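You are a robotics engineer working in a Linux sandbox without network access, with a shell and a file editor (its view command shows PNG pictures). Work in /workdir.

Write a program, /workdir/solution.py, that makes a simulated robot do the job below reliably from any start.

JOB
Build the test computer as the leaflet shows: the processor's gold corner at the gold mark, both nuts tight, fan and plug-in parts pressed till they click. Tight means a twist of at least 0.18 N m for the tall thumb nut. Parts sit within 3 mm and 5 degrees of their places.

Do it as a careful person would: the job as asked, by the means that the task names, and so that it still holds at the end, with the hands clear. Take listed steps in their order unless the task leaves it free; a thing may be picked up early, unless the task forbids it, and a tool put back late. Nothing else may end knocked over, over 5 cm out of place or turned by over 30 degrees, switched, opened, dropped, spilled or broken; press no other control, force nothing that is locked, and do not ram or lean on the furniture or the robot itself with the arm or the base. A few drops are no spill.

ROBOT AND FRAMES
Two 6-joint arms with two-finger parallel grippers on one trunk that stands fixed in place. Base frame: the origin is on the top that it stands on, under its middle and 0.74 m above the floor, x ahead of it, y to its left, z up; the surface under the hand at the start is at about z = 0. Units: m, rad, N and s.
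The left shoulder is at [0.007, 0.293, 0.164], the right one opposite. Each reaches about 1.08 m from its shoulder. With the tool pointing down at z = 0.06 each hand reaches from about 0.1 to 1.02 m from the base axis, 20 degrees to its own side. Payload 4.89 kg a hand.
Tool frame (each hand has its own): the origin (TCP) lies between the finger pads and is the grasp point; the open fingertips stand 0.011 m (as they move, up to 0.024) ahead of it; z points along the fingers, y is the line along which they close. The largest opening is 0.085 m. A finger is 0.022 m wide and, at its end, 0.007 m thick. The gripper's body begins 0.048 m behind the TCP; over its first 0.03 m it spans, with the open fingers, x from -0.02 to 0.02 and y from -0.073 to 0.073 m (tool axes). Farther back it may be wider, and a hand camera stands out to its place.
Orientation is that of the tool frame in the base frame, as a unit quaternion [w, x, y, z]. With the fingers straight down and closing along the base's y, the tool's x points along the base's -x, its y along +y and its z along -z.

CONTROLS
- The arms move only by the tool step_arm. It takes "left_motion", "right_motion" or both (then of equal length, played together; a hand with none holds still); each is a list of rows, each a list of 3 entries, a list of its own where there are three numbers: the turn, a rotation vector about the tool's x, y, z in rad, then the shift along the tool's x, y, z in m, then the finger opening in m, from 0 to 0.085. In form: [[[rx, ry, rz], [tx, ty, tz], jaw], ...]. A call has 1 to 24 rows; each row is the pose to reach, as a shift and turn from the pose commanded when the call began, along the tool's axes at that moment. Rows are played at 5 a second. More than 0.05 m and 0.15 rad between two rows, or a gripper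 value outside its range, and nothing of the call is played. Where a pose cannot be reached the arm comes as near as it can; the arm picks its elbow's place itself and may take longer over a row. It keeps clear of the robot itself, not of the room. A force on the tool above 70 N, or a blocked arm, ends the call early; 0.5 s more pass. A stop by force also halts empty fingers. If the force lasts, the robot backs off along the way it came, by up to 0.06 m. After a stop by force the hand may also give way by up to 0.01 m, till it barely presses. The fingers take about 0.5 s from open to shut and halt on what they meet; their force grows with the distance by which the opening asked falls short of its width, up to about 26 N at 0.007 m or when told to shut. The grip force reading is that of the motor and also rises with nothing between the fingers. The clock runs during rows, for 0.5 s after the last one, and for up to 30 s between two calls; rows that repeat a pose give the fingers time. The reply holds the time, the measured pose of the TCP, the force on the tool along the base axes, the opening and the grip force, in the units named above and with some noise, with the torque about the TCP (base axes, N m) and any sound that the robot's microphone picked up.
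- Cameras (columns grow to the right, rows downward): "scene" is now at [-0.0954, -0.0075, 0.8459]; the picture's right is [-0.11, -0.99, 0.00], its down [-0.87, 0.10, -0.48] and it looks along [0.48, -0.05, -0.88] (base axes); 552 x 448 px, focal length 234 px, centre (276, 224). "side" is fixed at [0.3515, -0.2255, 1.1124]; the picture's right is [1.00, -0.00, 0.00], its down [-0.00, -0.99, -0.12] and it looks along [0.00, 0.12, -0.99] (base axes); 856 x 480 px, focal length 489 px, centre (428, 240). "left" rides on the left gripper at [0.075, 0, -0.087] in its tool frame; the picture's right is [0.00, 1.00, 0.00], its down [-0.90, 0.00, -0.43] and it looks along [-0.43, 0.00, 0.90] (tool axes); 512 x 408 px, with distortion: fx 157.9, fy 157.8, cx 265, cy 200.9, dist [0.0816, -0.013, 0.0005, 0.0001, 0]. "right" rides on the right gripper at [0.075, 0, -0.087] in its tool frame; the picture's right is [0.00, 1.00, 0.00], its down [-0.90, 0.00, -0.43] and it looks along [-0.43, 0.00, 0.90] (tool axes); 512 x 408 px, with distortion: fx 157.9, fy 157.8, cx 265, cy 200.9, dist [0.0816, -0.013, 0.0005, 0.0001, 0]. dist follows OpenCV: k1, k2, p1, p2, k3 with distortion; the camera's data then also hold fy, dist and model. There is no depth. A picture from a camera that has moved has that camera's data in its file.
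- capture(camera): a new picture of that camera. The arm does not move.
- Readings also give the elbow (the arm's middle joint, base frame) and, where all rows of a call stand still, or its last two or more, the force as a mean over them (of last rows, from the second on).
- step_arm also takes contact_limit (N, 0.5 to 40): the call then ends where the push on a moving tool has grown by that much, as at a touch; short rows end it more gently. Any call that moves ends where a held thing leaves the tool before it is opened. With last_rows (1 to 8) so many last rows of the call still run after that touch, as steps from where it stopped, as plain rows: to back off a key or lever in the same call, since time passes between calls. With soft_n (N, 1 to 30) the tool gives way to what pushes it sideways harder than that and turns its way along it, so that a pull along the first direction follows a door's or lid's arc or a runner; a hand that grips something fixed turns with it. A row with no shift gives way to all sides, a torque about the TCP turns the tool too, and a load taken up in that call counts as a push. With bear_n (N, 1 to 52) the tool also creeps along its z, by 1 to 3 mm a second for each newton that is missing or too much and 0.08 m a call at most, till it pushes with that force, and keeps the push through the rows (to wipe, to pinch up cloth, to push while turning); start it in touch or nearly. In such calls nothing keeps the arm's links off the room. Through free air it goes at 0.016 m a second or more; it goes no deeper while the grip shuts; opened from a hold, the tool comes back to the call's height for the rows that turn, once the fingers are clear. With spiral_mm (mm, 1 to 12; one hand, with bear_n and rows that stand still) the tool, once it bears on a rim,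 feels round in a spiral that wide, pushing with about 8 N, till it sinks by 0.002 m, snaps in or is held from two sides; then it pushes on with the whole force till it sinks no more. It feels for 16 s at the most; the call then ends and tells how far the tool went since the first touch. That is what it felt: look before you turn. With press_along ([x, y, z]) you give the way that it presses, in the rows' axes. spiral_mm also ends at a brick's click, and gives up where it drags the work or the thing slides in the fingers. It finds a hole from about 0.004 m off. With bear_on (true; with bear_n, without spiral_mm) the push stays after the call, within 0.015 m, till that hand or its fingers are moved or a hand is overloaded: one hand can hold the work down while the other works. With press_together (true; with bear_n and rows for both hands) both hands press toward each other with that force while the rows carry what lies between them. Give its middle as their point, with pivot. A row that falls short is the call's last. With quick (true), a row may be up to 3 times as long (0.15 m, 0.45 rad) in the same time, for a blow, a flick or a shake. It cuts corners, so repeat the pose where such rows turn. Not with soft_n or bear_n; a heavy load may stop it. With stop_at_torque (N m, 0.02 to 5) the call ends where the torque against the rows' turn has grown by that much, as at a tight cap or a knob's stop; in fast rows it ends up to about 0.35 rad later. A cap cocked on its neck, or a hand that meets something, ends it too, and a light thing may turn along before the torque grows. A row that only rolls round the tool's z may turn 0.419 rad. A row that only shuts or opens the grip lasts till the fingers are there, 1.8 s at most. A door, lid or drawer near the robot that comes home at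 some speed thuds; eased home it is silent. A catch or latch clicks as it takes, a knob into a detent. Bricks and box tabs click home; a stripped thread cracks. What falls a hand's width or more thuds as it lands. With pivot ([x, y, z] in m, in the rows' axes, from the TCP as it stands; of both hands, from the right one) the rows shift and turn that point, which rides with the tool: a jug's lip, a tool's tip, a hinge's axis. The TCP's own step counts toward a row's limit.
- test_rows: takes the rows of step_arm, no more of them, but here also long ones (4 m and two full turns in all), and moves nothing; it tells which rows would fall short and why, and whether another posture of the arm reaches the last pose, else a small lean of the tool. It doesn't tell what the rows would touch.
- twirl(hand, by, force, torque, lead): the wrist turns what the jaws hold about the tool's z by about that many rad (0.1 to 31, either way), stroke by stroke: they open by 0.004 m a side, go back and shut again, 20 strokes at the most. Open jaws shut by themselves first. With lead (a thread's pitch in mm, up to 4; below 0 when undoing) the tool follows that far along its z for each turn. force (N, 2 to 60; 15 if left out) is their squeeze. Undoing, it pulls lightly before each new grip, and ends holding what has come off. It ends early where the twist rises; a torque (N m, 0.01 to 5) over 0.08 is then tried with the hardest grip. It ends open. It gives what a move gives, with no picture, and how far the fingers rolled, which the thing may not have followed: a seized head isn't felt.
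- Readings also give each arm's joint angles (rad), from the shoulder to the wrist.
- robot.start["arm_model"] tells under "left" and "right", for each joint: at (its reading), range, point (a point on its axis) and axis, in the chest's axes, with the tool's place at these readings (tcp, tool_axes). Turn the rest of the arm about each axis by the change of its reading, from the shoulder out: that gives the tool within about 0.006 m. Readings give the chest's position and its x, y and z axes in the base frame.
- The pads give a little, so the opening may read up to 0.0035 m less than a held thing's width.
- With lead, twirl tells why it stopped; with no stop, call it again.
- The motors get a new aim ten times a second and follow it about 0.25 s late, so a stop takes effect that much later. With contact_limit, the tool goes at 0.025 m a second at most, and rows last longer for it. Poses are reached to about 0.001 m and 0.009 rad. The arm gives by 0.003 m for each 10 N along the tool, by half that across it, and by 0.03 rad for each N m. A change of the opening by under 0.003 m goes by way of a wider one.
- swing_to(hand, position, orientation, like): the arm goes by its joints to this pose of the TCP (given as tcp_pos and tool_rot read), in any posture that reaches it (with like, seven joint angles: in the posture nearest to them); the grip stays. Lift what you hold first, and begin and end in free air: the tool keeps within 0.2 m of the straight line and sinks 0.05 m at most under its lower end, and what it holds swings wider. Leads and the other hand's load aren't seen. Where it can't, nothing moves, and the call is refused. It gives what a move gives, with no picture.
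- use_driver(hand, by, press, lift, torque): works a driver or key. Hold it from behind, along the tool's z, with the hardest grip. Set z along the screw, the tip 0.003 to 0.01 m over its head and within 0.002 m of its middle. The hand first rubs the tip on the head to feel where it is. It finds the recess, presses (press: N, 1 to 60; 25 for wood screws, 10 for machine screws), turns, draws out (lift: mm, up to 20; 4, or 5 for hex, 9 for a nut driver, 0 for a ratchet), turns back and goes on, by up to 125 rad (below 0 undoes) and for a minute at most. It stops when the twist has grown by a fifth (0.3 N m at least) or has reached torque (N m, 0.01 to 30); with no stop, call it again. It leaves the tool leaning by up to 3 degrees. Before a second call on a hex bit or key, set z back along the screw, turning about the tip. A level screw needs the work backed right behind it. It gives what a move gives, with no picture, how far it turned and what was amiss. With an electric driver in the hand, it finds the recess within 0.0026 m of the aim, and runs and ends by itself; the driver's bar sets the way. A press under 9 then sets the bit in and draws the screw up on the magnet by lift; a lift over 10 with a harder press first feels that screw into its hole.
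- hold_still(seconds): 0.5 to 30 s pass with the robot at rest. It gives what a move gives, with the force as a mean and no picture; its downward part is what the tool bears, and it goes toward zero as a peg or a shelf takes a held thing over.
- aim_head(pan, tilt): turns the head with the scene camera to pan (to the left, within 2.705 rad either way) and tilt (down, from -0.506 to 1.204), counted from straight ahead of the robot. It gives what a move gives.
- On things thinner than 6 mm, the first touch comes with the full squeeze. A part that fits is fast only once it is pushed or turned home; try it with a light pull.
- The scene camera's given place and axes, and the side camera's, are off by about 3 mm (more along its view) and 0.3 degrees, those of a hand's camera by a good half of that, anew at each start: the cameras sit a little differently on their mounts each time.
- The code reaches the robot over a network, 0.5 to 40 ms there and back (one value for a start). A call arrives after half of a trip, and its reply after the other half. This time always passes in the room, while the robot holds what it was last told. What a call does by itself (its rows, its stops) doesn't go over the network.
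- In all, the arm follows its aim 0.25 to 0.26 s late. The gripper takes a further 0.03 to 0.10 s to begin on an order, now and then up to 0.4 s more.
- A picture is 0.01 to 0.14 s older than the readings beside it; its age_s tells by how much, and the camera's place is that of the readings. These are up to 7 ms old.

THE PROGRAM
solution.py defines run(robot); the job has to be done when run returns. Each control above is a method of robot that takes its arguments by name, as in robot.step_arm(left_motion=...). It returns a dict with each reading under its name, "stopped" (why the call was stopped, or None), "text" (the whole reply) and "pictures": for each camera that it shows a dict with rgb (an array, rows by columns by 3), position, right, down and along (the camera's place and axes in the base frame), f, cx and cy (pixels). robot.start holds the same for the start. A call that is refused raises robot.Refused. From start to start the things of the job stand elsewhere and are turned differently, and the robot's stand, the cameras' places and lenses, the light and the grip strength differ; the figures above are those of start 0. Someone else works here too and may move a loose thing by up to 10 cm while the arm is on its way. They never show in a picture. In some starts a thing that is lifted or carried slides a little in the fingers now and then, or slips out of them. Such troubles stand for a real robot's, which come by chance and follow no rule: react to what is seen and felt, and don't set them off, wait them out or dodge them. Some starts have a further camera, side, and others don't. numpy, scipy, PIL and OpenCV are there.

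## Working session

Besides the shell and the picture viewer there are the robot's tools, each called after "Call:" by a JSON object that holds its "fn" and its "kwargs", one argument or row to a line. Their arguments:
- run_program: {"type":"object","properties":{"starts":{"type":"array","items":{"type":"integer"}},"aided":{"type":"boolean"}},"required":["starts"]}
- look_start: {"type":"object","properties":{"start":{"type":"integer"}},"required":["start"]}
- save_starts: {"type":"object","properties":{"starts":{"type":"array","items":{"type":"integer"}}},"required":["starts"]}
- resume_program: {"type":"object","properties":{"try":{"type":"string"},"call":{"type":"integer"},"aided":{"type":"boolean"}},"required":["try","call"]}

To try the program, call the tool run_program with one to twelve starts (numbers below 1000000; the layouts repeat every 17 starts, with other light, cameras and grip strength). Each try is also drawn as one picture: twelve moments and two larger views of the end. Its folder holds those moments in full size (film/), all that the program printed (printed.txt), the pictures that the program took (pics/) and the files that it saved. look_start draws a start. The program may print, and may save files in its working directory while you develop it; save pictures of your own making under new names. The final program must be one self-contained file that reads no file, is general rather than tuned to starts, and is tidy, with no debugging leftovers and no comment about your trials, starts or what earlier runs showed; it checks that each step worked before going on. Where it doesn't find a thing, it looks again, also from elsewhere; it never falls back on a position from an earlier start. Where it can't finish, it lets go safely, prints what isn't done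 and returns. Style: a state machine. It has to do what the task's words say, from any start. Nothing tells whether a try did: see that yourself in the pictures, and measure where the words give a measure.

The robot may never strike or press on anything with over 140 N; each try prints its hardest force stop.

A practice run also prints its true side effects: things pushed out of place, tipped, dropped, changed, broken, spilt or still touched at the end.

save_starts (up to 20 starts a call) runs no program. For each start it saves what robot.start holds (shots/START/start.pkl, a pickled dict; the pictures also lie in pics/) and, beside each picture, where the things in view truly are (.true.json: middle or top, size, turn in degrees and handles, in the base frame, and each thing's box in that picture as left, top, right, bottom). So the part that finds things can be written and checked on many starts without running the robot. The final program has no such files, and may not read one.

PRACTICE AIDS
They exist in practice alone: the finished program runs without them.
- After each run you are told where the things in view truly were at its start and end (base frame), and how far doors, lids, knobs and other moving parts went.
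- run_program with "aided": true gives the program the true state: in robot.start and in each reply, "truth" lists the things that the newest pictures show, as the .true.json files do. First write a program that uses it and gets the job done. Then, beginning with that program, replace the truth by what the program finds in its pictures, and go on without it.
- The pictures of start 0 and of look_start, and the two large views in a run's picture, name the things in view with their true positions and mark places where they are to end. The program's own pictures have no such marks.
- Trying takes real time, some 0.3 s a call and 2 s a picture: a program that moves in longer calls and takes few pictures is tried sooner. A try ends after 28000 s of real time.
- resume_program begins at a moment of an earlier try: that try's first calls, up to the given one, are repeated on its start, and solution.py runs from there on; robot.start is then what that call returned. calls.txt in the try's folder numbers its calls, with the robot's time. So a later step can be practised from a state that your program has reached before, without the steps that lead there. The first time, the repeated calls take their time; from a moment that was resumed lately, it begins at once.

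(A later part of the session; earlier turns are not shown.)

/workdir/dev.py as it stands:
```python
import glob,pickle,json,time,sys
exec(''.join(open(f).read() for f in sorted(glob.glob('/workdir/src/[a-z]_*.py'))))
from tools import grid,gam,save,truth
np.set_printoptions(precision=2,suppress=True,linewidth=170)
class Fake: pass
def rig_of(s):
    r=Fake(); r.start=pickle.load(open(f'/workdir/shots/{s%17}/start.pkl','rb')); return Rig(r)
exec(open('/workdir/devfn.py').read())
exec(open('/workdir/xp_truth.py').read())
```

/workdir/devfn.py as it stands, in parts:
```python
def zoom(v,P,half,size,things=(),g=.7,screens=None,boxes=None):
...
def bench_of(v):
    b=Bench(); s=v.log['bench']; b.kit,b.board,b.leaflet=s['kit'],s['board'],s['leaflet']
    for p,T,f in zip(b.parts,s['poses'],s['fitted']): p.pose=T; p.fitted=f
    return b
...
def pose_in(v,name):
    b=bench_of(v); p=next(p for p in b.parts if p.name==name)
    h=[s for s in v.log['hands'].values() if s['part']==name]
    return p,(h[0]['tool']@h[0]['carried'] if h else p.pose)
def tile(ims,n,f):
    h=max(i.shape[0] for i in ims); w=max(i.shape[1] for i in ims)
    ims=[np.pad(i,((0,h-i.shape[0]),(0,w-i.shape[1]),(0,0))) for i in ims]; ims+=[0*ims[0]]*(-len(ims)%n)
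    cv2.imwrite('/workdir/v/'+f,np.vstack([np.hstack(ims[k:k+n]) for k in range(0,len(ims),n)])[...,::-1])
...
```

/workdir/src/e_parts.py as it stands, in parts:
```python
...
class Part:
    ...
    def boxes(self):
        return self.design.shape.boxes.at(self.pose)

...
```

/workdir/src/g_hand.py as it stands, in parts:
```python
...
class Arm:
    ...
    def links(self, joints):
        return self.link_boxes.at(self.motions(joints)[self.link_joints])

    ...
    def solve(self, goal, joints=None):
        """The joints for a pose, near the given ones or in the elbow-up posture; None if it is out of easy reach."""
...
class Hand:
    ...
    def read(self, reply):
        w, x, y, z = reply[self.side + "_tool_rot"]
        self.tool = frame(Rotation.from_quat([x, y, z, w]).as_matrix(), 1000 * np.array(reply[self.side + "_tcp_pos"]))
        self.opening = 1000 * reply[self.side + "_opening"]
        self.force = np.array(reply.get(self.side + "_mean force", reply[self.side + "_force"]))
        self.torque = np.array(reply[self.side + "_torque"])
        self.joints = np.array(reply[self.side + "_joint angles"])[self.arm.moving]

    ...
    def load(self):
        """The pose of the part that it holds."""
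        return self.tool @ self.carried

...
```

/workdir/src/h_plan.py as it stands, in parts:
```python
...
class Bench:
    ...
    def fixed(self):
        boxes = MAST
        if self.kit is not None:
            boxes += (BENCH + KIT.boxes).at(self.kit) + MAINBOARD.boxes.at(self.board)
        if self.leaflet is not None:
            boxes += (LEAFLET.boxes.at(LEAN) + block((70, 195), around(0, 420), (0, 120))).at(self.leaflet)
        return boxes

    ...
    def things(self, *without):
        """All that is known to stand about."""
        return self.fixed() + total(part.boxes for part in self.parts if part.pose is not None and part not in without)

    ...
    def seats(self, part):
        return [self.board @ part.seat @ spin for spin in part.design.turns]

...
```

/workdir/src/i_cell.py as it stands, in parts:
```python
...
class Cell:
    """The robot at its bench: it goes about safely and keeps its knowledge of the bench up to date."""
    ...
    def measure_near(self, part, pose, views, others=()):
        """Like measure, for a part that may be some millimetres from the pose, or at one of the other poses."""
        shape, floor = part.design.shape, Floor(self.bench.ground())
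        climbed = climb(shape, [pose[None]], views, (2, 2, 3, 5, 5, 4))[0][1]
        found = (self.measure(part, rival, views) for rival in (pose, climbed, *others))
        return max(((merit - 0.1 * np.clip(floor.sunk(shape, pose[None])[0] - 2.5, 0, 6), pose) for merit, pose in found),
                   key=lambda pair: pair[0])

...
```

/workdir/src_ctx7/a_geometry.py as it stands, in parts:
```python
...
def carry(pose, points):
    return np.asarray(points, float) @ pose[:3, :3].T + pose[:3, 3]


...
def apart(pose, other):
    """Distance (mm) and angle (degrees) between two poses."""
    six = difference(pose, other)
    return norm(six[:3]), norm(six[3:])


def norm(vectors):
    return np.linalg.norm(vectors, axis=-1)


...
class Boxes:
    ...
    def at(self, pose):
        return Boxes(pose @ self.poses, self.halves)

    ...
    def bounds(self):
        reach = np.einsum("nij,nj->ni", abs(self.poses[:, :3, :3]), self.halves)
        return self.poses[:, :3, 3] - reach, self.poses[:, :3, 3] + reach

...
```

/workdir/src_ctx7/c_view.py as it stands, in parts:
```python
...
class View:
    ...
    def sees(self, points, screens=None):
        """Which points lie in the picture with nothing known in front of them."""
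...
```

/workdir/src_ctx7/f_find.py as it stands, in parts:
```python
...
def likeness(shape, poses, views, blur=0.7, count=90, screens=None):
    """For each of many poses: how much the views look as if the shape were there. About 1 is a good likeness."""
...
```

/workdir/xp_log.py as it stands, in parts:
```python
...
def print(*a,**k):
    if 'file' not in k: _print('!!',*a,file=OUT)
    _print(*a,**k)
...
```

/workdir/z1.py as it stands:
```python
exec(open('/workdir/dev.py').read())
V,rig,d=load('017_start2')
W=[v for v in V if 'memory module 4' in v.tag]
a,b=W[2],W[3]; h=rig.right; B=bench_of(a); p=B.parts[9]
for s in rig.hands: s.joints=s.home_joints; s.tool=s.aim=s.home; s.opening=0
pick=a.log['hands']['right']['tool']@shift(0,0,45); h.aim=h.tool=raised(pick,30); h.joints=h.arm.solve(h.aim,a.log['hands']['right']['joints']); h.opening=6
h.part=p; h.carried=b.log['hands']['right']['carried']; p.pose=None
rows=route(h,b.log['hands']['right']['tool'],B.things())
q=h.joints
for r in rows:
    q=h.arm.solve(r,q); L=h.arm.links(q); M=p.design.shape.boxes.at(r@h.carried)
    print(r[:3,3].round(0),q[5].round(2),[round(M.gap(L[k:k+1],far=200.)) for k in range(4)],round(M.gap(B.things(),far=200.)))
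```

```bash
cd /workdir; cat >> z1.py <<'E'
print(h.arm.points, h.arm.axes, h.arm.rest)
q=h.arm.solve(rows[0],h.joints); L=h.arm.links(q); print(L.poses[:,:3,3],L.halves); print(p.design.shape.boxes.at(rows[0]@h.carried).bounds())
E
python3 z1.py | tail -n 48; cat src/a_geometry.py | sed -n 75,178p
```

```text
[ 282. -286.  158.] -1.25 [138, 142, 162, 200] 55
[ 281. -279.  154.] -1.37 [147, 151, 173, 200] 47
[ 280. -273.  150.] -1.5 [155, 155, 182, 200] 41
[ 278. -266.  146.] -1.62 [162, 149, 184, 200] 34
[ 276. -259.  142.] -1.75 [167, 145, 176, 200] 29
[ 274. -253.  138.] -1.87 [171, 141, 168, 200] 24
[ 272. -246.  134.] -2.0 [173, 136, 161, 200] 20
[ 269. -240.  130.] -2.13 [174, 132, 153, 200] 17
[ 266. -233.  127.] -2.25 [173, 127, 146, 200] 15
[ 263. -227.  123.] -2.38 [170, 122, 139, 200] 14
[ 260. -220.  119.] -2.5 [165, 118, 133, 200] 13
[ 257. -214.  116.] -2.63 [158, 114, 127, 200] 12
[ 253. -208.  112.] -2.75 [149, 111, 123, 200] 12
[ 249. -201.  108.] -2.88 [138, 110, 119, 200] 13
[ 249. -202.  108.] -2.88 [138, 110, 119, 200] 13
[[  59.9 -420.   164. ]
 [  58.7 -282.   164. ]
 [  30.2 -413.3  588. ]
 [ 414.2 -409.9  509.6]
 [ 413.1 -282.9  509.6]
 [ 513.1 -282.   409.6]] [[ 0.    0.    1.  ]
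 [-0.01  1.    0.  ]
 [-0.01  1.    0.  ]
 [ 0.01 -1.    0.  ]
 [-1.   -0.01  0.  ]
 [ 0.    0.   -1.  ]] [ 0.01 -0.07  1.84  1.77  1.57  0.01]
[[  59.9  -420.    117.  ]
 [ 104.66 -328.9   164.  ]
 [  10.98 -242.25  337.8 ]
 [-121.29 -234.13  511.59]
 [   8.3  -386.91  443.3 ]
 [ 170.52 -473.27  375.01]
 [ 201.18 -410.89  375.01]
 [ 248.43 -363.36  368.2 ]
 [ 306.93 -396.68  323.7 ]] [[ 62.    62.   117.  ]
 [ 58.    58.   101.5 ]
 [ 48.    48.   212.52]
 [ 55.    55.   115.  ]
 [ 44.    44.   195.97]
 [ 62.    62.    56.  ]
 [ 42.    42.    63.5 ]
 [ 40.    40.    77.5 ]
 [ 40.    40.    77.5 ]]
(array([[ 155.57, -408.64,   70.41],
       [ 152.12, -406.42,   69.69],
       [ 155.91, -406.61,   64.3 ]]), array([[ 281.29, -401.81,   98.1 ],
       [ 284.74, -404.12,   96.23],
       [ 280.92, -405.06,   69.84]]))
def unit(vectors):
    vectors = np.asarray(vectors, float)
    return vectors / np.maximum(norm(vectors), 1e-9)[..., None]


def axes_from(z_axis, y_hint):
    x_axis = unit(np.cross(y_hint, z_axis))
    return np.column_stack([x_axis, np.cross(unit(z_axis), x_axis), unit(z_axis)])


def spread(low, high, step):
    """Evenly spaced cell middles from low to high."""
    count = max(1, int(round((high - low) / step)))
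    return low + (np.arange(count) + 0.5) * (high - low) / count


class Boxes:
    """Oriented boxes, for clearance and line-of-sight tests."""

    def __init__(self, poses=(), halves=()):
        self.poses = np.asarray(poses, float).reshape(-1, 4, 4)
        self.halves = np.asarray(halves, float).reshape(-1, 3)

    def __add__(self, other):
        return Boxes(np.concatenate([self.poses, other.poses]), np.concatenate([self.halves, other.halves]))

    def __len__(self):
        return len(self.halves)

    def __getitem__(self, which):
        return Boxes(self.poses[which], self.halves[which])

    def at(self, pose):
        return Boxes(pose @ self.poses, self.halves)

    def grown(self, margin):
        return Boxes(self.poses, self.halves + margin)

    def bounds(self):
        reach = np.einsum("nij,nj->ni", abs(self.poses[:, :3, :3]), self.halves)
        return self.poses[:, :3, 3] - reach, self.poses[:, :3, 3] + reach

    def near(self, point, radius):
        return self[self.distances(np.array([point], float))[0] < radius]

    def local(self, points):
        return np.einsum("pni,nij->pnj", points[:, None] - self.poses[:, :3, 3], self.poses[:, :3, :3], optimize=True)

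    def distances(self, points):
        """Signed distance of each point to each box."""
        outside = abs(self.local(points)) - self.halves
        return norm(np.maximum(outside, 0)) + np.minimum(outside.max(-1), 0)

    def crossed(self, points, eye):
        """For each point and box: does the box cut the line from the point to the eye?"""
        start = self.local(points)
        way = self.local(np.array([eye], float)) - start
        way[abs(way) < 1e-9] = 1e-9
        first, second = (-self.halves - start) / way, (self.halves - start) / way
        enter, leave = np.minimum(first, second).max(-1), np.maximum(first, second).min(-1)
        return (enter < leave) & (leave > 0) & (enter < 1)

    def corners(self):
        signs = np.array(list(itertools.product((-1, 1), repeat=3)))
        return (signs * self.halves[:, None]) @ self.poses[:, :3, :3].transpose(0, 2, 1) + self.poses[:, None, :3, 3]

    def gap(self, other, far=30.0):
        """A lower bound of the clearance between two sets of boxes; negative where they overlap."""
        (low, high), (other_low, other_high) = self.bounds(), other.bounds()
        rough = np.maximum(low[:, None] - other_high, other_low - high[:, None]).max(-1, initial=-1e9)
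        mine, theirs = np.nonzero(rough < far)
        if not len(mine):
            return far
        one, two = self.poses[mine, :3, :3].transpose(0, 2, 1), other.poses[theirs, :3, :3].transpose(0, 2, 1)
        skew = np.cross(one[:, :, None], two[:, None]).reshape(-1, 9, 3)
        axes = np.concatenate([one, two, np.where(norm(skew)[..., None] > 1e-3, unit(skew), Z)], 1)
        between = self.poses[mine, :3, 3] - other.poses[theirs, :3, 3]
        gaps = (abs(axes @ between[..., None]) - abs(axes @ one.transpose(0, 2, 1)) @ self.halves[mine, :, None]
                - abs(axes @ two.transpose(0, 2, 1)) @ other.halves[theirs, :, None])
        return min(far, np.maximum(gaps.max((1, 2)), rough[mine, theirs]).min())


def block(xs, ys, zs):
    """One box between the given limits."""
    limits = np.array([xs, ys, zs], float)
    return Boxes(frame(None, limits.mean(1)), abs(limits[:, 1] - limits[:, 0]) / 2)


def beam(start, end, half_x, half_y, extra=0.0, y_hint=None):
    """One box from start to end, longer by extra at both ends."""
    start, end = np.asarray(start, float), np.asarray(end, float)
    if y_hint is None:
        y_hint = np.eye(3)[np.argmin(abs(end - start))]
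    return Boxes(frame(axes_from(end - start, y_hint), (start + end) / 2), (half_x, half_y, norm(end - start) / 2 + extra))


def rod(start, end, radius):
    """Boxes that fill a cylinder."""
    one = beam(start, end, radius * 0.97, radius * 0.42)
    return Boxes([one.poses[0] @ turn(Z, angle) for angle in (0, 45, 90, 135)], [one.halves[0]] * 4)


def total(many):
    return sum(many, Boxes())
```

```bash
cd /workdir; M=1 W=170 sh lg.sh 017_start6 'inspect network card' | head -n 60; echo; M=1 W=170 sh lg.sh 017_start13 'insert network card' | head -n 40
```

```text
inspect network card #169 t250
 measure network card 1.08 [0.3 0 1 -0.2 1 -0.1] [0.74, 1.39] tilt 90 e-t[0.2 0.7 0.1] y167 t90
 measure network card 1.08 [0.2 0.1 -0.8 4 -0.7 0.3] [0.74, 1.39] tilt 90 e-t[0.2 0.7 0.1] y167 t90
 measure network card 1.08 [0.1 0.1 -0.2 0.8 -0.2 0.5] [0.74, 1.39] tilt 90 e-t[0.2 0.7 0.1] y167 t90
judge network card #175 t260
 r w45 o61 c10.7+2.8 tip[-5 31 30] z[-0.9 -0.3 0] y[0 0 1] -> l w12 o28 c3.4+2.7 tip[-2 -6 35] z[0 0 -1] y[1 0 0] PASS
 measure network card 1.02 [-0.1 -0.1 0.1 -0.4 -1.7 0] [0.65, 1.38, 0.96] tilt 90 e-t[0.2 0.6 0.2] y167 t90
hand_over network card #184 t276
 #185 r [351.5 -15.1 249] F [1.2 -0.5 -0.1] o45.1
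 #186 l [271.6 43.4 269.6] F [0.3 -0.5 0.1] o22.1
 load True [-0.3 0.2 1.3 -1.6 1.5 -0.6] [1.32, 0.42] e-t[-0.4 -0.1 -0.1] y-171 t50
 #189 l [290.9 23.6 248.7] F [-0.8 0.5 0.1] o22.1
 #190 l [305.5 11.7 232.3] F [-1.1 -0.1 -0.1] o22.1
 #191 l [305.3 11.6 232.4] F [-0.5 -0.5 0.4] o12.2
 #192 r [352.1 -14.7 248.5] F [0.2 0 -0.3] o52.8
 #193 r [354.7 -60.7 288.1] F [0.2 0.4 -0.8] o52.8
show network card #193 t292
 load True [0.2 0.4 -0.1 0 0.5 -0.1] [0.25, 0.54] e-t[0.9 0.5 0.4] y-90 t1
insert network card #201 t303
 #202 l [0.2 1.3 9.8 0.3 0.1 0.3] e-t[0.8 -0.4 0.2] y-90 t1 F [0.5 -0.4 0.2] o12.2
 #203 l [1.4 0.1 10.6 -0.2 0.1 -0.2] e-t[1 -0.3 0.1] y-91 t1 F [-0.3 -0.4 0.1] o12.2
 #204 l [0.5 0 10.6 -0.1 0 0.3] e-t[0.1 -0.5 1.1] y-90 t1 F [0.4 0.3 0.5] o12.2
 #205 l [0.8 -0.6 11.3 -0.1 0 -0] e-t[0.3 -0.1 0.8] y-90 t1 F [-0.3 -0.2 -1.1] o12.2
 #206 l [0.5 0.4 10.7 0.2 0.1 -0] e-t[0.2 -0.2 0.1] y-90 t1 F [0.2 -0.7 1.1] o12.2
 #207 l [-0.2 0 6.4 0.2 0.1 -0] e-t[0.5 0.4 0.8] y-90 t1 F [0.1 -1.1 0] o12.2 ["TOUCH
 #208 l [-0.2 -0.3 5.9 0.2 0 -0] e-t[0.3 0.1 0.3] y-90 t1 F [0 0.9 3.9] {b5} o12.2
 #209 l [-0.1 -0.3 4.5 0.3 0.2 -0] e-t[0.6 0 0.9] y-90 t0 F [-1.7 0.6 9.3] {b10} o12.2
 #210 l [0.1 0.1 0.7 0.4 0 -0] e-t[0.7 0.4 1.1] y-90 t0 F [-0.6 1.3 14.9] {b16} o12.2 [heard: snap]
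check network card #213 t322
 measure network card 0.49 [0.5 -0.1 0 0 -0.9 0.1] [0.41, 0.46] tilt 1 e-t[0.5 0.3 0.3] y-90 t0
 measure network card 0.54 [-0.2 0.1 0.5 -0.4 0.5 -0.3] [0.44, 0.51] tilt 1 e-t[0.1 0.9 -0.5] y-90 t0
inspect network card #215 t322
 measure network card 0.52 [-0.6 0.1 -0.5 0.1 -0.4 -0.3] [0.51, 0.32] tilt 0 e-t[-0.3 0.5 -0.1] y-90 t0
 measure network card 0.52 [-0.9 -0.5 0.6 -1 1.5 0.5] [0.51, 0.32] tilt 0 e-t[-0.3 0.5 -0.1] y-90 t0
!! network card: it is not where it seemed to be
recover network card #221 t331
find network card #221 t331
inspect network card #229 t338
 measure network card -0.05 [-2.2 -1.9 0.3 -2.8 0.4 0.5] [-0.04, -0.05] tilt 3
 measure network card 0.17 [0.6 -0.3 1.4 0.1 0.1 0.3] [0.41, -0.08] tilt 25
!! network card: it is not where it seemed to be
recover network card #233 t344
find network card #233 t344
inspect network card #233 t344
 measure network card -0.04 [1.3 -1.1 -0.3 -1.3 -2.3 1.6] [0.03, -0.12] tilt 68
 measure network card 0.07 [1.1 1.2 -0.4 0.1 -0.6 -0.4] [0.21, -0.13] tilt 67
!! network card: it is not where it seemed to be
recover network card #239 t349
find network card #239 t349
!! network card: it is not to be seen
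recover network card #266 t380
find network card #266 t380
!! network card: it is not to be seen
recover network card #295 t426
find network card #295 t426
!! network card: it is not to be seen
recover network card #319 t467
find network card #319 t467
!! network card: it is not to be seen
recover network card #348 t509

insert network card #197 t317
 #198 l [-1.4 1.8 9.5 0.4 0.2 0.1] e-t[0.5 -0.4 -0] y-90 t0 F [0.4 -0.4 0.1] o12.2
 #199 l [-0.7 0.5 9.1 0.3 0.2 -0.3] e-t[0.2 -0.6 -0.4] y-91 t0 F [-0.7 0.2 0.9] o12.2
 #200 l [-0.5 0.7 9.3 0.1 0.1 -0] e-t[0.4 -0.3 -0.2] y-90 t0 F [-0.8 0.2 -0.1] o12.2
 #201 l [0.3 -0.9 12.2 -0.5 0.2 -0] e-t[0.2 -0.6 -0.3] y-90 t0 F [0.2 0.3 -0.5] o12.2
 #202 l [0.6 -0.3 12 -0.1 -0.2 -0] e-t[0.3 -0.2 0.5] y-90 t0 F [0.2 -0.9 -0.3] o12.2
 #203 l [0.3 -1 5.9 -0.1 -0.2 -0] e-t[0 0.1 0.4] y-90 t0 F [0.2 -0.6 0.3] o12.2 ["TOUCH
 #204 l [0.3 -0.9 5.9 0 -0.2 -0] e-t[0 0.1 0.4] y-90 t0 F [-1.1 0.6 4.2] {b5} o12.2
 #205 l [0.2 -0.6 4 0.1 -0.1 -0] e-t[0 -0.6 0.4] y-90 t0 F [-2.5 2.4 8.2] {b10} o12.2
 #206 l [0 -0.4 0.1 0 0 -0] e-t[-0.2 -0.4 0.6] y-90 t0 F [-4.1 3.8 15.8] {b16} o12.2 [heard: snap]
check network card #209 t337
 measure network card 0.54 [0.3 -0.4 -0.2 -0.1 -0.5 -0] [0.45, 0.47] tilt 0 e-t[0 -0.3 -0.7] y-90 t0
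 measure network card 0.60 [0.9 0.5 0.2 0.7 -1 -0.2] [0.36, 0.55] tilt 1 e-t[-0.5 0.2 -1.7] y-90 t0
inspect network card #211 t337
 measure network card 0.42 [0 -0.4 -0.2 -0.1 0 -0.1] [0.44, 0.31] tilt 0 e-t[-0.2 -0.3 -0.7] y-90 t0
 measure network card 0.42 [-1.4 -0.6 0.8 -0.8 2.3 -0.1] [0.43, 0.31] tilt 0 e-t[-0.2 -0.3 -0.7] y-90 t0
!! network card: it is not where it seemed to be
recover network card #217 t346
find network card #217 t346
!! network card: it is not to be seen
recover network card #249 t387
find network card #249 t387
inspect network card #274 t435
 measure network card 0.09 [0.2 -0.7 1.5 1 -0.2 0] [-0.09, 0.26] tilt 170
 measure network card 0.01 [2.3 -1.7 -2.8 2.3 3.9 0.4] [-0.08, 0.10] tilt 173
!! network card: it is not where it seemed to be
recover network card #278 t451
find network card #278 t451
!! network card: it is not to be seen
recover network card #301 t483
find network card #301 t483
!! network card: it is not to be seen
recover network card #324 t522
find network card #324 t522
!! network card: it is not to be seen
recover network card #347 t573
find network card #347 t573
!! network card: it is not to be seen
recover network card #369 t610
find network card #369 t610
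```

```bash
cd /workdir; cat > z2.py <<'E'
exec(open('/workdir/dev.py').read())
ims=[]
for run in ('017_start6','017_start13'):
    V,rig,d=load(run)
    W=[v for v in V if v.tag in('check network card',)]; k=V.index(W[-1]); W=W+V[k+1:k+3]
    B=bench_of(W[0]); p=B.parts[10]; T=B.seats(p)[0]
    for v in W:
        ims.append(zoom(v,carry(T,p.design.middle),55,380,[(p.design.shape,T)]))
    print([likeness(p.design.shape,T[None],[v],screens=B.things(p))[0].round(2) for v in W])
    E=[v for v in V if v.tag in('aim memory module 1','check memory module 1','survey ') and v.sees(np.array([T[:3,3]]))[0]]
    print('empty',[likeness(p.design.shape,T[None],[v],screens=B.fixed())[0].round(2) for v in E])
tile(ims,4,'a.png')
E
python3 z2.py; grep -n -A22 'def card_shape' src/d_models.py; sed -n 95,169p src/f_find.py
```

```text
[np.float64(0.35), np.float64(0.61), np.float64(0.45), np.float64(0.11)]
empty [np.float64(0.0), np.float64(-0.05), np.float64(-0.01), np.float64(0.03), np.float64(-0.04), np.float64(-0.02), np.float64(-0.04), np.float64(-0.05), np.float64(-0.07), np.float64(-0.04), np.float64(-0.06), np.float64(0.04), np.float64(-0.03), np.float64(-0.03), np.float64(-0.02)]
[np.float64(0.43), np.float64(0.58), np.float64(0.54), np.float64(0.31)]
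empty [np.float64(0.0), np.float64(-0.03), np.float64(-0.06), np.float64(-0.03), np.float64(-0.05), np.float64(-0.02), np.float64(-0.01), np.float64(-0.08), np.float64(-0.07), np.float64(-0.04), np.float64(-0.08), np.float64(-0.0), np.float64(-0.01), np.float64(-0.06), np.float64(-0.04)]
115:def card_shape():
116-    shape = Shape().box(around(0, 1.6), around(0, 80), (8, 53), GREEN).box(around(0, 1.6), around(0, 40), (0, 8), GOLD)
117-    return shape.box((-7.8, 4), (-18, 6), (32, 52), DARK).box((-12.4, -0.8), (20, 40), (34, 50), GREY)
118-
119-
120-def pins_shape():
121-    return Shape(1.2, 2.0).cylinder(0, 3.9, 0.9, (0, 7.6)).cylinder(0, -3.9, 0.9, (0, 7.6))
122-
123-
124-def buzzer_shape():
125-    shape = Shape(1.2, 2.0).cylinder(0, 0, 8.2, (7.6, 22.4), DARK)
126-    return shape.cylinder(0, 3.9, 0.9, (0, 7.6)).cylinder(0, -3.9, 0.9, (0, 7.6))
127-
128-
129-def battery_shape():
130-    return Shape(2.5, 4.0).box(around(0, 17.2), around(0, 83.7), (0.8, 20.2), CYAN).lettering((-2.25, 2.25), (-21, 21), [20.5], Z)
131-
132-
133-def disk_shape():
134-    shape = Shape(3.0, 6.0).box(around(0, 69), around(0, 11.8), (0.5, 99.3), GREY)
135-    return shape.lettering((-20, 16), [-5.9], (67, 88), -Y).lettering((-16, 20), [5.9], (67, 88), Y)
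def search(design, views, things, places, wariness):
    """The likeliest poses of a part that lies at one of the places, each with its merit.

    wariness: what is taken off where the part does not lie in its usual way.
    """
    shape, floor = design.shape, Floor(things)
    places = places[floor.under(places[:, 0], places[:, 1]) < 90]
    middles = places + (floor.under(places[:, 0], places[:, 1]) + 0.6 * min(shape.size))[:, None] * Z
    hints = np.zeros((2, len(places)))
    for view in views:
        busy = np.minimum(1, 6 * cv2.blur(abs(view.grain(0.7)), (21, 21)))
        tinted = np.minimum(1, 2 * cv2.blur(view.colours[..., shape.colour].astype(np.float32), (11, 11)))
        both = np.dstack([busy * tinted, view.clear]).astype(np.float32)
        hints += view.sample(both, view.project(middles)).T * (200 / norm(middles - view.eye)) ** 3
    odds = (hints[0] / (hints[1] + 0.1)) ** 2 + 1e-4
    count = 15000 + 3 * len(places)

    shares = 0.4 ** np.arange(len(design.rests))
    poses = np.array(design.rests)[CHANCE.choice(len(shares), count, p=shares / shares.sum())]
    tilts = CHANCE.normal(size=(count, 3)) * (1, 1, 0) * CHANCE.choice((0, 0, 10, 30), (count, 1))
    spins = Rotation.from_rotvec(CHANCE.uniform(0, 360, (count, 1)) * Z, degrees=True) * Rotation.from_rotvec(tilts, degrees=True)
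    poses[:, :3, :3] = spins.as_matrix() @ poses[:, :3, :3]
    poses[:, :3, 3] = places[CHANCE.choice(len(places), count, p=odds / odds.sum())] - poses[:, :3, :3] @ shape.middle
    poses[:, :2, 3] += CHANCE.uniform(-2.5, 2.5, (count, 2))
    poses[:, 2, 3] += np.concatenate([floor.sunk(shape, some) for some in np.array_split(poses, count // 2000)])

    scores, middles, crowds = likeness(shape, poses, views, 2.2, 20), middles_of(shape, poses), []
    for _ in range(6 + min(20, len(places) // 200)):
        near = np.nonzero(norm(middles - middles[np.argmax(scores)]) < 6 + 0.15 * max(shape.size))[0]
        crowds.append(poses[np.resize(near[np.argsort(-scores[near])], 100)])
        scores[near] -= 0.25

    def oddness(poses):
        unusual = np.argmax(poses[:, 2, :3] @ np.array(design.rests)[:, 2, :3].T, 1) > 0
        aloft = np.maximum(middles_of(shape, poses)[:, 2] - 30, 0)
        return 0.05 * np.clip(abs(floor.sunk(shape, poses)) - 0.7, 0, 8) + 0.006 * aloft + wariness * unusual

    return climb(shape, crowds, views, (4, 4, 4, 10, 10, 10), oddness)


def best_of(shape, poses, views):
    """The likeness and the pose of the likeliest among many."""
    scores = likeness(shape, np.array(poses), views, 2.2, 120)
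    return scores.max(), poses[np.argmax(scores)]


def goldness(pose, views):
    """How yellow the processor's gold corner would be at this pose."""
    colours = [view.sample(view.rgb, view.project(carry(pose, GOLD_CORNER))).mean(0) / view.hand.white + 0.05 for view in views]
    return sum(np.log(red / blue) for red, _, blue in colours)


def legibility(shape, pose, views, screens):
    """Above 0 where the views show print at the places that this pose gives it, below 0 where those are plain."""
    score = 0.0
    for (grid, normal), view in itertools.product(shape.prints, views):
        grid = carry(pose, grid)
        facing = unit(view.eye - grid.mean((0, 1))) @ pose[:3, :3] @ normal
        seen = view.sees(grid.reshape(-1, 3), screens).reshape(grid.shape[:2])
        colours = np.where(seen[..., None], np.log(view.sample(view.rgb, view.project(grid)) + 15), np.nan)
        bends = np.concatenate([norm(one[:-4] - 2 * one[2:-2] + one[4:]).ravel() for one in (colours, colours.swapaxes(0, 1))])
        if facing > 0.15 and np.isfinite(bends).sum() > 10:
            score += facing * seen.mean() * np.clip(np.nanmean(bends) / 0.1 - 1.8, -1, 1)
    return score


def levelled(design, pose):
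    """The pose turned about its top till the part would rest on level ground."""
    up = pose[:3, :3] @ max((rest[2, :3] for rest in design.rests), key=lambda up: up @ pose[2, :3])
    top = carry(pose, design.middle) + up * (abs(up @ pose[:3, :3]) @ design.size) / 2
    return shift(*top) @ turn(unit(np.cross(up, Z)), np.degrees(np.arccos(min(1, up[2])))) @ shift(*-top) @ pose


def grid_of(middle, half_x, half_y):
    return np.array([(middle[0] + x, middle[1] + y, 0) for x in spread(-half_x, half_x, 5) for y in spread(-half_y, half_y, 5)])
```

View /workdir/v/a.png

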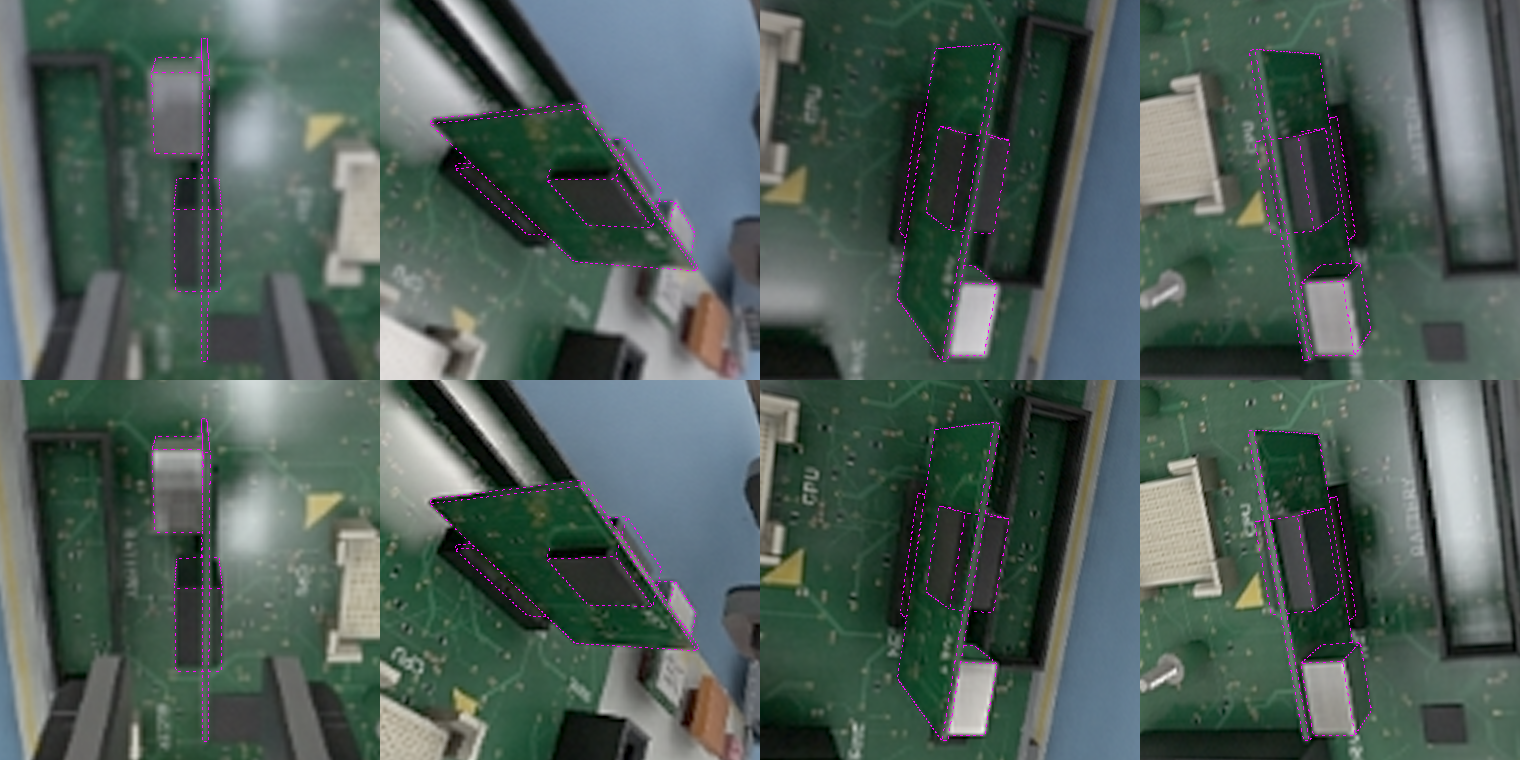

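```bash
cd /workdir; sed -n 1,94p src/f_find.py; sed -n 100,150p src/b_shape.py; cat > z3.py <<'E'
exec(open('/workdir/dev.py').read())
V,rig,d=load(sys.argv[1]); ims=[]
for v in [v for v in V if v.tag=='show buzzer']:
    p,T=pose_in(v,'buzzer'); ims.append(zoom(v,carry(T,p.design.middle),22,300,[(p.design.shape,T)]*int(sys.argv[2])))
tile(ims,4,'a.png')
E
python3 z3.py 017_start10 0
```

```text
# ----------------------------------------------------------------------------
# Finding things
# ----------------------------------------------------------------------------

def middles_of(shape, poses):
    return poses[..., :3, :3] @ shape.middle + poses[..., :3, 3]


def likeness(shape, poses, views, blur=0.7, count=90, screens=None):
    """For each of many poses: how much the views look as if the shape were there. About 1 is a good likeness."""
    middles = middles_of(shape, poses)
    _, _, usual_length, usual_area = shape.sketch(np.argmax(abs(DIRECTIONS) @ (1 / shape.size)), count)
    evidence, weights = np.zeros(len(poses)), np.full(len(poses), 0.03)
    for view in views:
        distances = norm(middles - view.eye)
        chosen = np.nonzero((distances < 320 + max(shape.size)) & ((middles - view.eye) @ view.pose[:3, 2] > 0.45 * distances))[0]
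        for some in np.array_split(chosen, len(chosen) // 500 + 1) if len(chosen) else []:
            local = (inverse(view.pose) @ poses[some])[:, :3].astype(np.float32)
            sights = np.einsum("ni,nij->nj", view.eye - middles[some], poses[some, :3, :3])
            directions, which = np.unique(np.argmax(sights.astype(np.float32) @ DIRECTIONS.T, 1), return_inverse=True)
            points, colours, lengths, areas = (np.array(many)[which] for many in zip(*(shape.sketch(k, count) for k in directions)))
            spots, cells = view.cells(local[:, :, :3] @ points + local[:, :, 3:])
            shown = view.clear.take(cells)
            if screens is not None:
                spots_3d = (poses[some, :3, :3] @ points + poses[some, :3, 3:]).transpose(0, 2, 1)
                shown = shown * view.sees(spots_3d.reshape(-1, 3), screens).reshape(shown.shape)
            on_edges, on_faces, outside = (slice(0, count), slice(2 * count, 3 * count), slice(3 * count, None))
            along = (spots[:, count:2 * count] - spots[:, on_edges]) ** 2
            edges = (shown[:, on_edges] * (view.grain(blur).take(cells[:, on_edges]) * along.conj()).real / (abs(along) + 1e-6)).mean(1)
            faces, beside = ((shown[:, where] * view.colours.take(cells[:, where] * view.colours.shape[2] + colour)).mean(1, dtype=np.float32)
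                             for where, colour in ((on_faces, colours), (outside, shape.colour)))
            edges_seen, faces_seen = shown[:, on_edges].mean(1), shown[:, on_faces].mean(1)
            score = (1.6 * (edges - 0.1 * edges_seen) * np.sqrt(lengths / usual_length)
                     + (faces - 0.45 * faces_seen - 0.4 * beside) * np.sqrt(areas / usual_area))
            weight = (200 / distances[some]) ** 2 * edges_seen
            evidence[some] += weight * np.maximum(score, 0.3 * score)
            weights[some] += weight * edges_seen
    return evidence / weights


def jiggled(poses, pivot, slack, axes=SAME[:3, :3]):
    """Each pose shifted and turned by chance about its own pivot point, along the given axes."""
    steps = CHANCE.normal(size=(len(poses), 2, 3)) * np.reshape(slack, (2, 3)) * CHANCE.uniform(0.1, 1.3, (len(poses), 2, 1))
    moved = poses.copy()
    moved[:, :3, :3] = Rotation.from_rotvec(steps[:, 1] @ axes.T, degrees=True).as_matrix() @ poses[:, :3, :3]
    moved[:, :3, 3] += (poses[:, :3, :3] - moved[:, :3, :3]) @ pivot + steps[:, 0] @ axes.T
    return moved


def climb(shape, crowds, views, slack, cost=None, pivot=None, axes=SAME[:3, :3]):
    """Improve rival crowds of poses by ever smaller chance steps, dropping the worse crowds on the way.

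    Returns pairs of a merit (the likeness less the cost) and a pose, the best first.
    """
    pivot = shape.middle if pivot is None else pivot
    for scale, blur, count, keep, rivals in ((1, 2.2, 36, 24, 10), (0.6, 1.2, 60, 16, 5), (0.25, 0.7, 90, 8, 5)):
        young = np.array(crowds)
        crowds, scores = young[:, :0], np.zeros((len(young), 0))
        for generation in range(5):
            flat = young.reshape(-1, 4, 4)
            merit = likeness(shape, flat, views, blur, count) - (cost(flat) if cost else 0)
            crowds, scores = np.concatenate([crowds, young], 1), np.c_[scores, merit.reshape(len(young), -1)]
            best = np.arange(len(young))[:, None], np.argsort(-scores, 1)[:, :keep]
            crowds, scores = crowds[best], scores[best]
            parents = crowds[:, np.arange(120 + 500 // len(crowds)) % crowds.shape[1]]
            young = jiggled(parents.reshape(-1, 4, 4), pivot, np.multiply(slack, scale * 0.85 ** generation), axes).reshape(parents.shape)
        leading = np.argsort(-scores[:, 0])[:rivals]
        crowds, scores = crowds[leading], scores[leading]
    return list(zip(scores[:, 0], crowds[:, 0]))


class Floor:
    """A map of how high the known things reach, in cells of 2 mm."""

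    def __init__(self, things):
        self.heights = np.zeros((800, 800), np.float32)
        for corners in sorted(things.corners(), key=lambda corners: corners[:, 2].max()):
            if corners[:, 2].min() < 58 and corners[:, 2].max() > 0:
                outline = cv2.convexHull((corners[:, 1::-1] / 2 + 400).round().astype(np.int32))
                cv2.fillConvexPoly(self.heights, outline, corners[:, 2].max())
        self.heights = cv2.erode(self.heights, np.ones((3, 3)))

    def under(self, x, y):
        return self.heights[tuple(np.clip(value / 2 + 400.5, 0, 799).astype(np.int32) for value in (x, y))]

    def sunk(self, shape, poses):
        """How far the shape would have to rise to rest on the things."""
        hull = shape.edges[::len(shape.edges) // 100 + 1, :3].T.astype(np.float32)
        x, y, z = np.moveaxis(poses[:, :3, :3].astype(np.float32) @ hull + poses[:, :3, 3:].astype(np.float32), 1, 0)
        return (self.under(x, y) - z).max(1)


        return self

    def _unhidden(self, points, solids, eye):
        crossed = self.boxes.crossed(points + 0.05 * unit(eye - points), eye)
        return ~(crossed & (np.arange(len(self.boxes)) != solids[:, None])).any(1)

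    def edges_from(self, eye):
        """The edge points that can be seen from eye (in the shape's frame)."""
        sight = unit(eye - self.edges[:, :3])
        one, two = (sight * self.edges[:, 6:9]).sum(1), (sight * self.edges[:, 9:12]).sum(1)
        edges = self.edges[np.where(self.edges[:, 12] > 0, one * two < 0, np.maximum(one, two) > 0.03)]
        return edges[self._unhidden(edges[:, :3], edges[:, 13], eye)]

    def faces_from(self, eye):
        """The face points that can be seen from eye, with the area that they show."""
        facing = (unit(eye - self.faces[:, :3]) * self.faces[:, 3:6]).sum(1)
        faces = self.faces[facing > 0.05]
        faces[:, 6] *= facing[facing > 0.05]
        return faces[self._unhidden(faces[:, :3], faces[:, 8], eye)]

    def size(self):
        low, high = self.boxes.bounds()
        return high.max(0) - low.min(0)

    def middle(self):
        return self.boxes.bounds()[0].min(0) + self.size / 2

    def colour(self):
        return np.bincount(self.faces[:, 7].astype(int), self.faces[:, 6]).argmax()

    @functools.lru_cache(maxsize=None)
    def sketch(self, direction, count):
        """As seen from one of the directions: so many points on edges, beside those along the edges, on faces and
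        round the outline; the colours of the face points; the length of the edges and the area of the faces."""
        sight = DIRECTIONS[direction]
        eye = self.middle + sight * (170 + max(self.size) / 2)
        edges, faces = self.edges_from(eye), self.faces_from(eye)
        outside = np.concatenate([edges[:, :3] + side * unit(np.cross(edges[:, 3:6], sight)) for side in (-5, 5)])
        outside = outside[~self.boxes.grown(2.5).crossed(2 * outside - eye, eye).any(1)]
        sums = [np.cumsum(edges[:, 14] * norm(np.cross(edges[:, 3:6], sight))), np.cumsum(faces[:, 6]), np.arange(len(outside))]
        edges, faces, outside = (points[np.searchsorted(upto, spread(0, 1, 1 / count) * upto[-1])]
                                 for points, upto in zip((edges, faces, outside), sums))
        points = np.r_[edges[:, :3], edges[:, :3] + edges[:, 3:6], faces[:, :3], outside[::2]].T.astype(np.float32)
        return points, faces[:, 7].astype(np.int32), sums[0][-1], sums[1][-1]


# ----------------------------------------------------------------------------
# The hand
```

View /workdir/v/a.png

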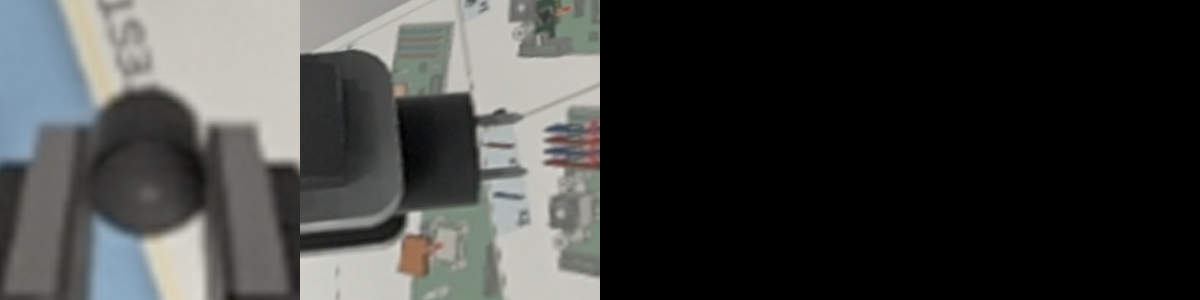

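```bash
cd /workdir; cat > z4.py <<'E'
exec(open('/workdir/dev.py').read())
for run in sys.argv[1:]:
    V,rig,d=load(run); cell=Cell.__new__(Cell); cell.rig=rig; cell.hands=rig.hands
    W=[v for v in V if v.tag=='survey '][2:]
    B=bench_of([v for v in V if v.tag.startswith('inspect')][0]); cell.bench=B; out=[]
    for p in B.parts:
        T=B.seats(p)[0]; near=sorted([v for v in W if v.sees(np.array([T[:3,3]]))[0]],key=lambda v:norm(v.eye-T[:3,3]))[:2]
        m,P=cell.measure_near(p,T,near); out.append('%s %.2f(%.0f)'%(p.name[:4],m,apart(P,T)[0]))
    print(run,*out)
E
OMP_NUM_THREADS=1 python3 z4.py 017_start2 017_start6 017_start10 017_start13; for r in runs/012*; do grep -A2 '^check' $r/detail.txt | grep measure | awk '{printf "%s ", $0 ~ /nut|memory|copper|network/ ? $2" "$4 $5: $2" "$3}'; echo; done | cut -c1-400
```

```text
017_start2 proc 0.83(5) copp 0.76(15) cool -0.06(3) nut  -0.14(12) nut  -0.05(10) fan -0.09(6) memo 0.53(2) memo 0.30(6) memo 0.45(4) memo 0.56(6) netw -0.06(3) buzz 0.08(2) batt -0.02(2) disk -0.06(2)
017_start6 proc 0.83(4) copp 0.11(13) cool 0.03(11) nut  -0.07(14) nut  -0.05(17) fan -0.07(6) memo 0.54(7) memo 0.55(2) memo 0.46(3) memo 0.12(3) netw 0.11(4) buzz 0.12(1) batt -0.00(3) disk -0.07(12)
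017_start10 proc 1.01(4) copp 0.80(14) cool 0.05(18) nut  -0.04(23) nut  -0.06(4) fan -0.09(8) memo 0.47(1) memo 0.41(2) memo 0.53(3) memo 0.28(1) netw -0.02(1) buzz -0.10(2) batt 0.10(4) disk -0.09(2)
017_start13 proc 0.87(4) copp 0.46(16) cool -0.04(18) nut  0.07(24) nut  -0.05(4) fan 0.05(5) memo 0.41(1) memo 0.42(5) memo 0.46(3) memo 0.34(1) netw 0.01(2) buzz -0.08(1) batt 0.07(3) disk 0.19(4)
processor 0.87 copper 1.09[ cooler 0.65 nut 0.86[ nut 0.89[-0. fan 1.06 memory 11.06 memory 20.99 memory 31.11 memory 40.89 memory 40.64 
processor 0.96 copper 1.20[-0.3 cooler 0.68 nut 0.92[-1.2 nut 0.86[ fan 1.00 memory 11.18 memory 11.15 memory 21.06 memory 30.32 
processor 0.91 copper 1.06[ cooler 0.71 nut 0.81[0.6 nut 0.59[ fan 1.11 memory 11.01 memory 20.83 memory 31.04 memory 40.95 
processor 0.87 copper 1.00[-0.4 cooler 0.70 nut 0.86[-0.8 nut 0.93[-1.4 fan 0.97 memory 11.19 memory 21.02 memory 31.16 memory 40.90 
```

```bash
cd /workdir; cat ed.py; sed -n 1,100p src/b_shape.py; sed -n 150,190p src/b_shape.py
```

```text
def sub(f,a,b):
    f='/workdir/'+f; s=open(f).read(); assert s.count(a)==1,(f,a,s.count(a)); open(f,'w').write(s.replace(a,b))
def between(f,a,b,new):
    f='/workdir/'+f; s=open(f).read(); assert s.count(a)==1,(f,a,s.count(a)); i=s.index(a); j=s.index(b,i+1); open(f,'w').write(s[:i]+new+s[j:])


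# Colours as the logarithms of red and blue over green, with the grey of the kitting board as neutral.
HUES = [(-0.5, -0.32), (0.62, -0.02), (-0.27, 0.44), (-0.56, 0.33), (0.47, -0.45), (0.13, -0.5), (0.33, 0.08), (-0.28, 0.22), (0, 0)]
GREEN, RED, BLUE, CYAN, COPPER, GOLD, PINK, TABLE, GREY, DARK, METAL = range(11)
DIRECTIONS = np.array([(np.sqrt(1 - z * z) * np.cos(2.4 * k), np.sqrt(1 - z * z) * np.sin(2.4 * k), z)
                       for k, z in enumerate(spread(-1, 1, 0.0125))], np.float32)


class Shape:
    """The model of a thing: solids, with points along their edges and on their coloured faces."""

    def __init__(self, step=2.0, face_step=2.5):
        self.step, self.face_step = step, face_step
        self.boxes = Boxes()
        self.edges = np.zeros((0, 16))  # point, tangent, two face normals, round side?, solid, weight, exact?
        self.faces = np.zeros((0, 9))   # point, normal, area, colour, solid
        self.prints = []                # grids of points, with their normals

    def _edge(self, start, end, one, two, weight, rounded=False, exact=True):
        start, end = np.asarray(start, float), np.asarray(end, float)
        if weight:
            length = norm(end - start)
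            points = start + spread(0, 1, self.step / length)[:, None] * (end - start)
            rest = np.r_[unit(end - start), one, two, rounded, len(self.boxes) - 1, weight * length / len(points), exact]
            self.edges = np.vstack([self.edges, np.c_[points, np.tile(rest, (len(points), 1))]])

    def _face(self, points, normals, area, colour):
        if colour is not None:
            rest = np.tile([area / len(points), colour, len(self.boxes) - 1], (len(points), 1))
            self.faces = np.vstack([self.faces, np.c_[points, np.broadcast_to(normals, points.shape), rest]])

    def box(self, xs, ys, zs, colour=None, weight=1.0):
        self.boxes += block(xs, ys, zs)
        middle, half = self.boxes.poses[-1, :3, 3], self.boxes.halves[-1]
        for k in range(3):
            along, one, two = np.eye(3)[[k, k - 1, k - 2]]
            for a, b in itertools.product((-1, 1), repeat=2):
                base = middle + half * (a * one + b * two)
                self._edge(base - half * along, base + half * along, a * one, b * two, weight)
            grid = np.array([a * one + b * two for a in spread(-half[k - 1], half[k - 1], self.face_step)
                             for b in spread(-half[k - 2], half[k - 2], self.face_step)])
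            for side in (-1, 1):
                self._face(middle + side * half * along + grid, side * along, 4 * half[k - 1] * half[k - 2], colour)
        return self

    def cylinder(self, x, y, radius, zs, colour=None, weight=1.0):
        self.boxes += block((x - 0.9 * radius, x + 0.9 * radius), (y - 0.9 * radius, y + 0.9 * radius), zs)
        angles = spread(0, 2 * np.pi, 2 * np.pi / (32 if radius > 4 else 16))
        outward = np.c_[np.cos(angles), np.sin(angles), 0 * angles]
        for one, two in zip(outward, np.roll(outward, 1, 0)):
            foot = (x, y, 0) + radius * unit(one + two)
            self._edge(foot + zs[0] * Z, foot + zs[1] * Z, one, two, weight, rounded=True)
        angles = spread(0, 2 * np.pi, min(self.face_step / radius, 1.0))
        outward = np.c_[np.cos(angles), np.sin(angles), 0 * angles]
        heights = spread(*zs, self.face_step)
        self._face(np.vstack([(x, y, z) + radius * outward for z in heights]), np.tile(outward, (len(heights), 1)),
                   2 * np.pi * radius * (zs[1] - zs[0]), colour)
        count = max(1, int(np.pi * (radius / self.face_step) ** 2))
        angles, radii = 2.4 * np.arange(count), radius * np.sqrt((np.arange(count) + 0.3) / (count + 0.5))
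        for z, side in zip(zs, (-1, 1)):
            self.ring(x, y, z, radius, side, weight, rim=True)
            self._face(np.c_[x + radii * np.cos(angles), y + radii * np.sin(angles), np.full(count, z)],
                       side * Z, np.pi * radius ** 2, colour)
        return self

    def ring(self, x, y, z, radius, side=1, weight=1.0, rim=False):
        """A circle on a face that looks along side * z."""
        for angle in spread(0, 2 * np.pi, min(self.step / radius, 0.6)):
            outward = np.array([np.cos(angle), np.sin(angle), 0])
            point, half = (x, y, z) + radius * outward, np.cross(Z, outward) * min(self.step, 0.6 * radius) / 2
            self._edge(point - half, point + half, side * Z, outward if rim else side * Z, weight)
        return self

    def paint(self, xs, ys, zs, colour, weight=1.0):
        """Give the faces within these limits another colour."""
        inside = block(xs, ys, zs).distances(self.faces[:, :3])[:, 0] <= 0
        self.faces[inside, 6] *= weight
        self.faces[inside, 7] = colour
        return self

    def hatch(self, xs, ys, z):
        """Close lines along y on a face that looks up: they tell what the thing is, but not exactly where."""
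        for k, x in enumerate(spread(*xs, 0.4)):
            y = np.interp(0.618 * k % 1, (0, 1), ys)
            self._edge((x, y - 1, z), (x, y + 1, z), Z, Z, 1.2, exact=False)
        return self

    def outline(self, xs, ys, zs, normal=Z):
        """A rectangle drawn on a face."""
        corners = np.unique(list(itertools.product(xs, ys, zs)), axis=0)[[0, 1, 3, 2]]
        for start, end in zip(corners, np.roll(corners, 1, 0)):
            self._edge(start, end, normal, normal, 1.0)
        return self

    def lettering(self, xs, ys, zs, normal):
        """Print on a face, by which the thing's sides can be told apart."""
        lines = [np.arange(limits[0], limits[-1] + 0.1, 1.5) for limits in (xs, ys, zs)]
        self.prints.append((np.stack(np.meshgrid(*lines, indexing="ij"), -1).squeeze(), normal))
        return self
# The hand
# ----------------------------------------------------------------------------

WIDE = 85.0
DOWN = turn(Y, 180)
MOUNT = shift(75, 0, -87) @ turn(Y, -25.52) @ turn(Z, 90)
PALM = (block((-12, 12), (-22, 22), (-70, -48)) + block((-19, 19), (-40, 40), (-100, -66))
        + rod((0, 0, -150), (0, 0, -97), 39) + block((-59, -33), (-18, 18), (-119, -83)))
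CAMERA_BODY = (block((-21, 21), (-16, 16), (-26, 3)).at(MOUNT) + beam((30, 0, -135), (80, 0, -105), 7, 8, y_hint=Y))


def tip_depth(opening):
    """How far the fingertips stand ahead of the TCP."""
    return np.sqrt(57.5 ** 2 - (37 - (WIDE - opening) / 2) ** 2) - 33


def fingers(opening):
    """The pads and their backs."""
    tip, half = tip_depth(opening), opening / 2
    one = (block((-11, 11), (half, half + 7.2), (tip - 38, tip)) + block((-8, 8), (half + 7, half + 11.6), (tip - 9, tip - 3.3))
           + block((-8, 8), (half + 7, half + 13.1), (tip - 40, tip - 7.3)))
    return one + one.at(turn(Z, 180))


def fingertips(opening):
    return np.array([(11 * i, opening / 2 * j, tip_depth(opening)) for i in (-1, 1) for j in (-1, 1)])


def knuckles(opening):
    tip, half = tip_depth(opening), opening / 2
    swing = np.arcsin(37 / 57.5) - np.arcsin((37 - (WIDE - opening) / 2) / 57.5)
    elbow = np.array([0, 30.6 + 31.8 * np.cos(swing - 0.13), -83.5 + 31.8 * np.sin(swing - 0.13)])
    inner, outer = np.array([0, half + 7.7, tip - 44.5]), np.array([0, half + 25.7, tip - 51])
    one = (beam((0, 13.2, -77.5), inner, 6, 17.5, -3, X) + beam(elbow, outer, 6, 13.5, 5, X)
           + beam(inner, outer, 7.5, 10, 6, X) + beam((0, 30.6, -83.5), elbow, 7, 13.5, 6, X))
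    return one + one.at(turn(Z, 180))


@functools.lru_cache(maxsize=200)
def hand_boxes(opening):
    return fingers(opening) + knuckles(opening) + PALM + CAMERA_BODY
```

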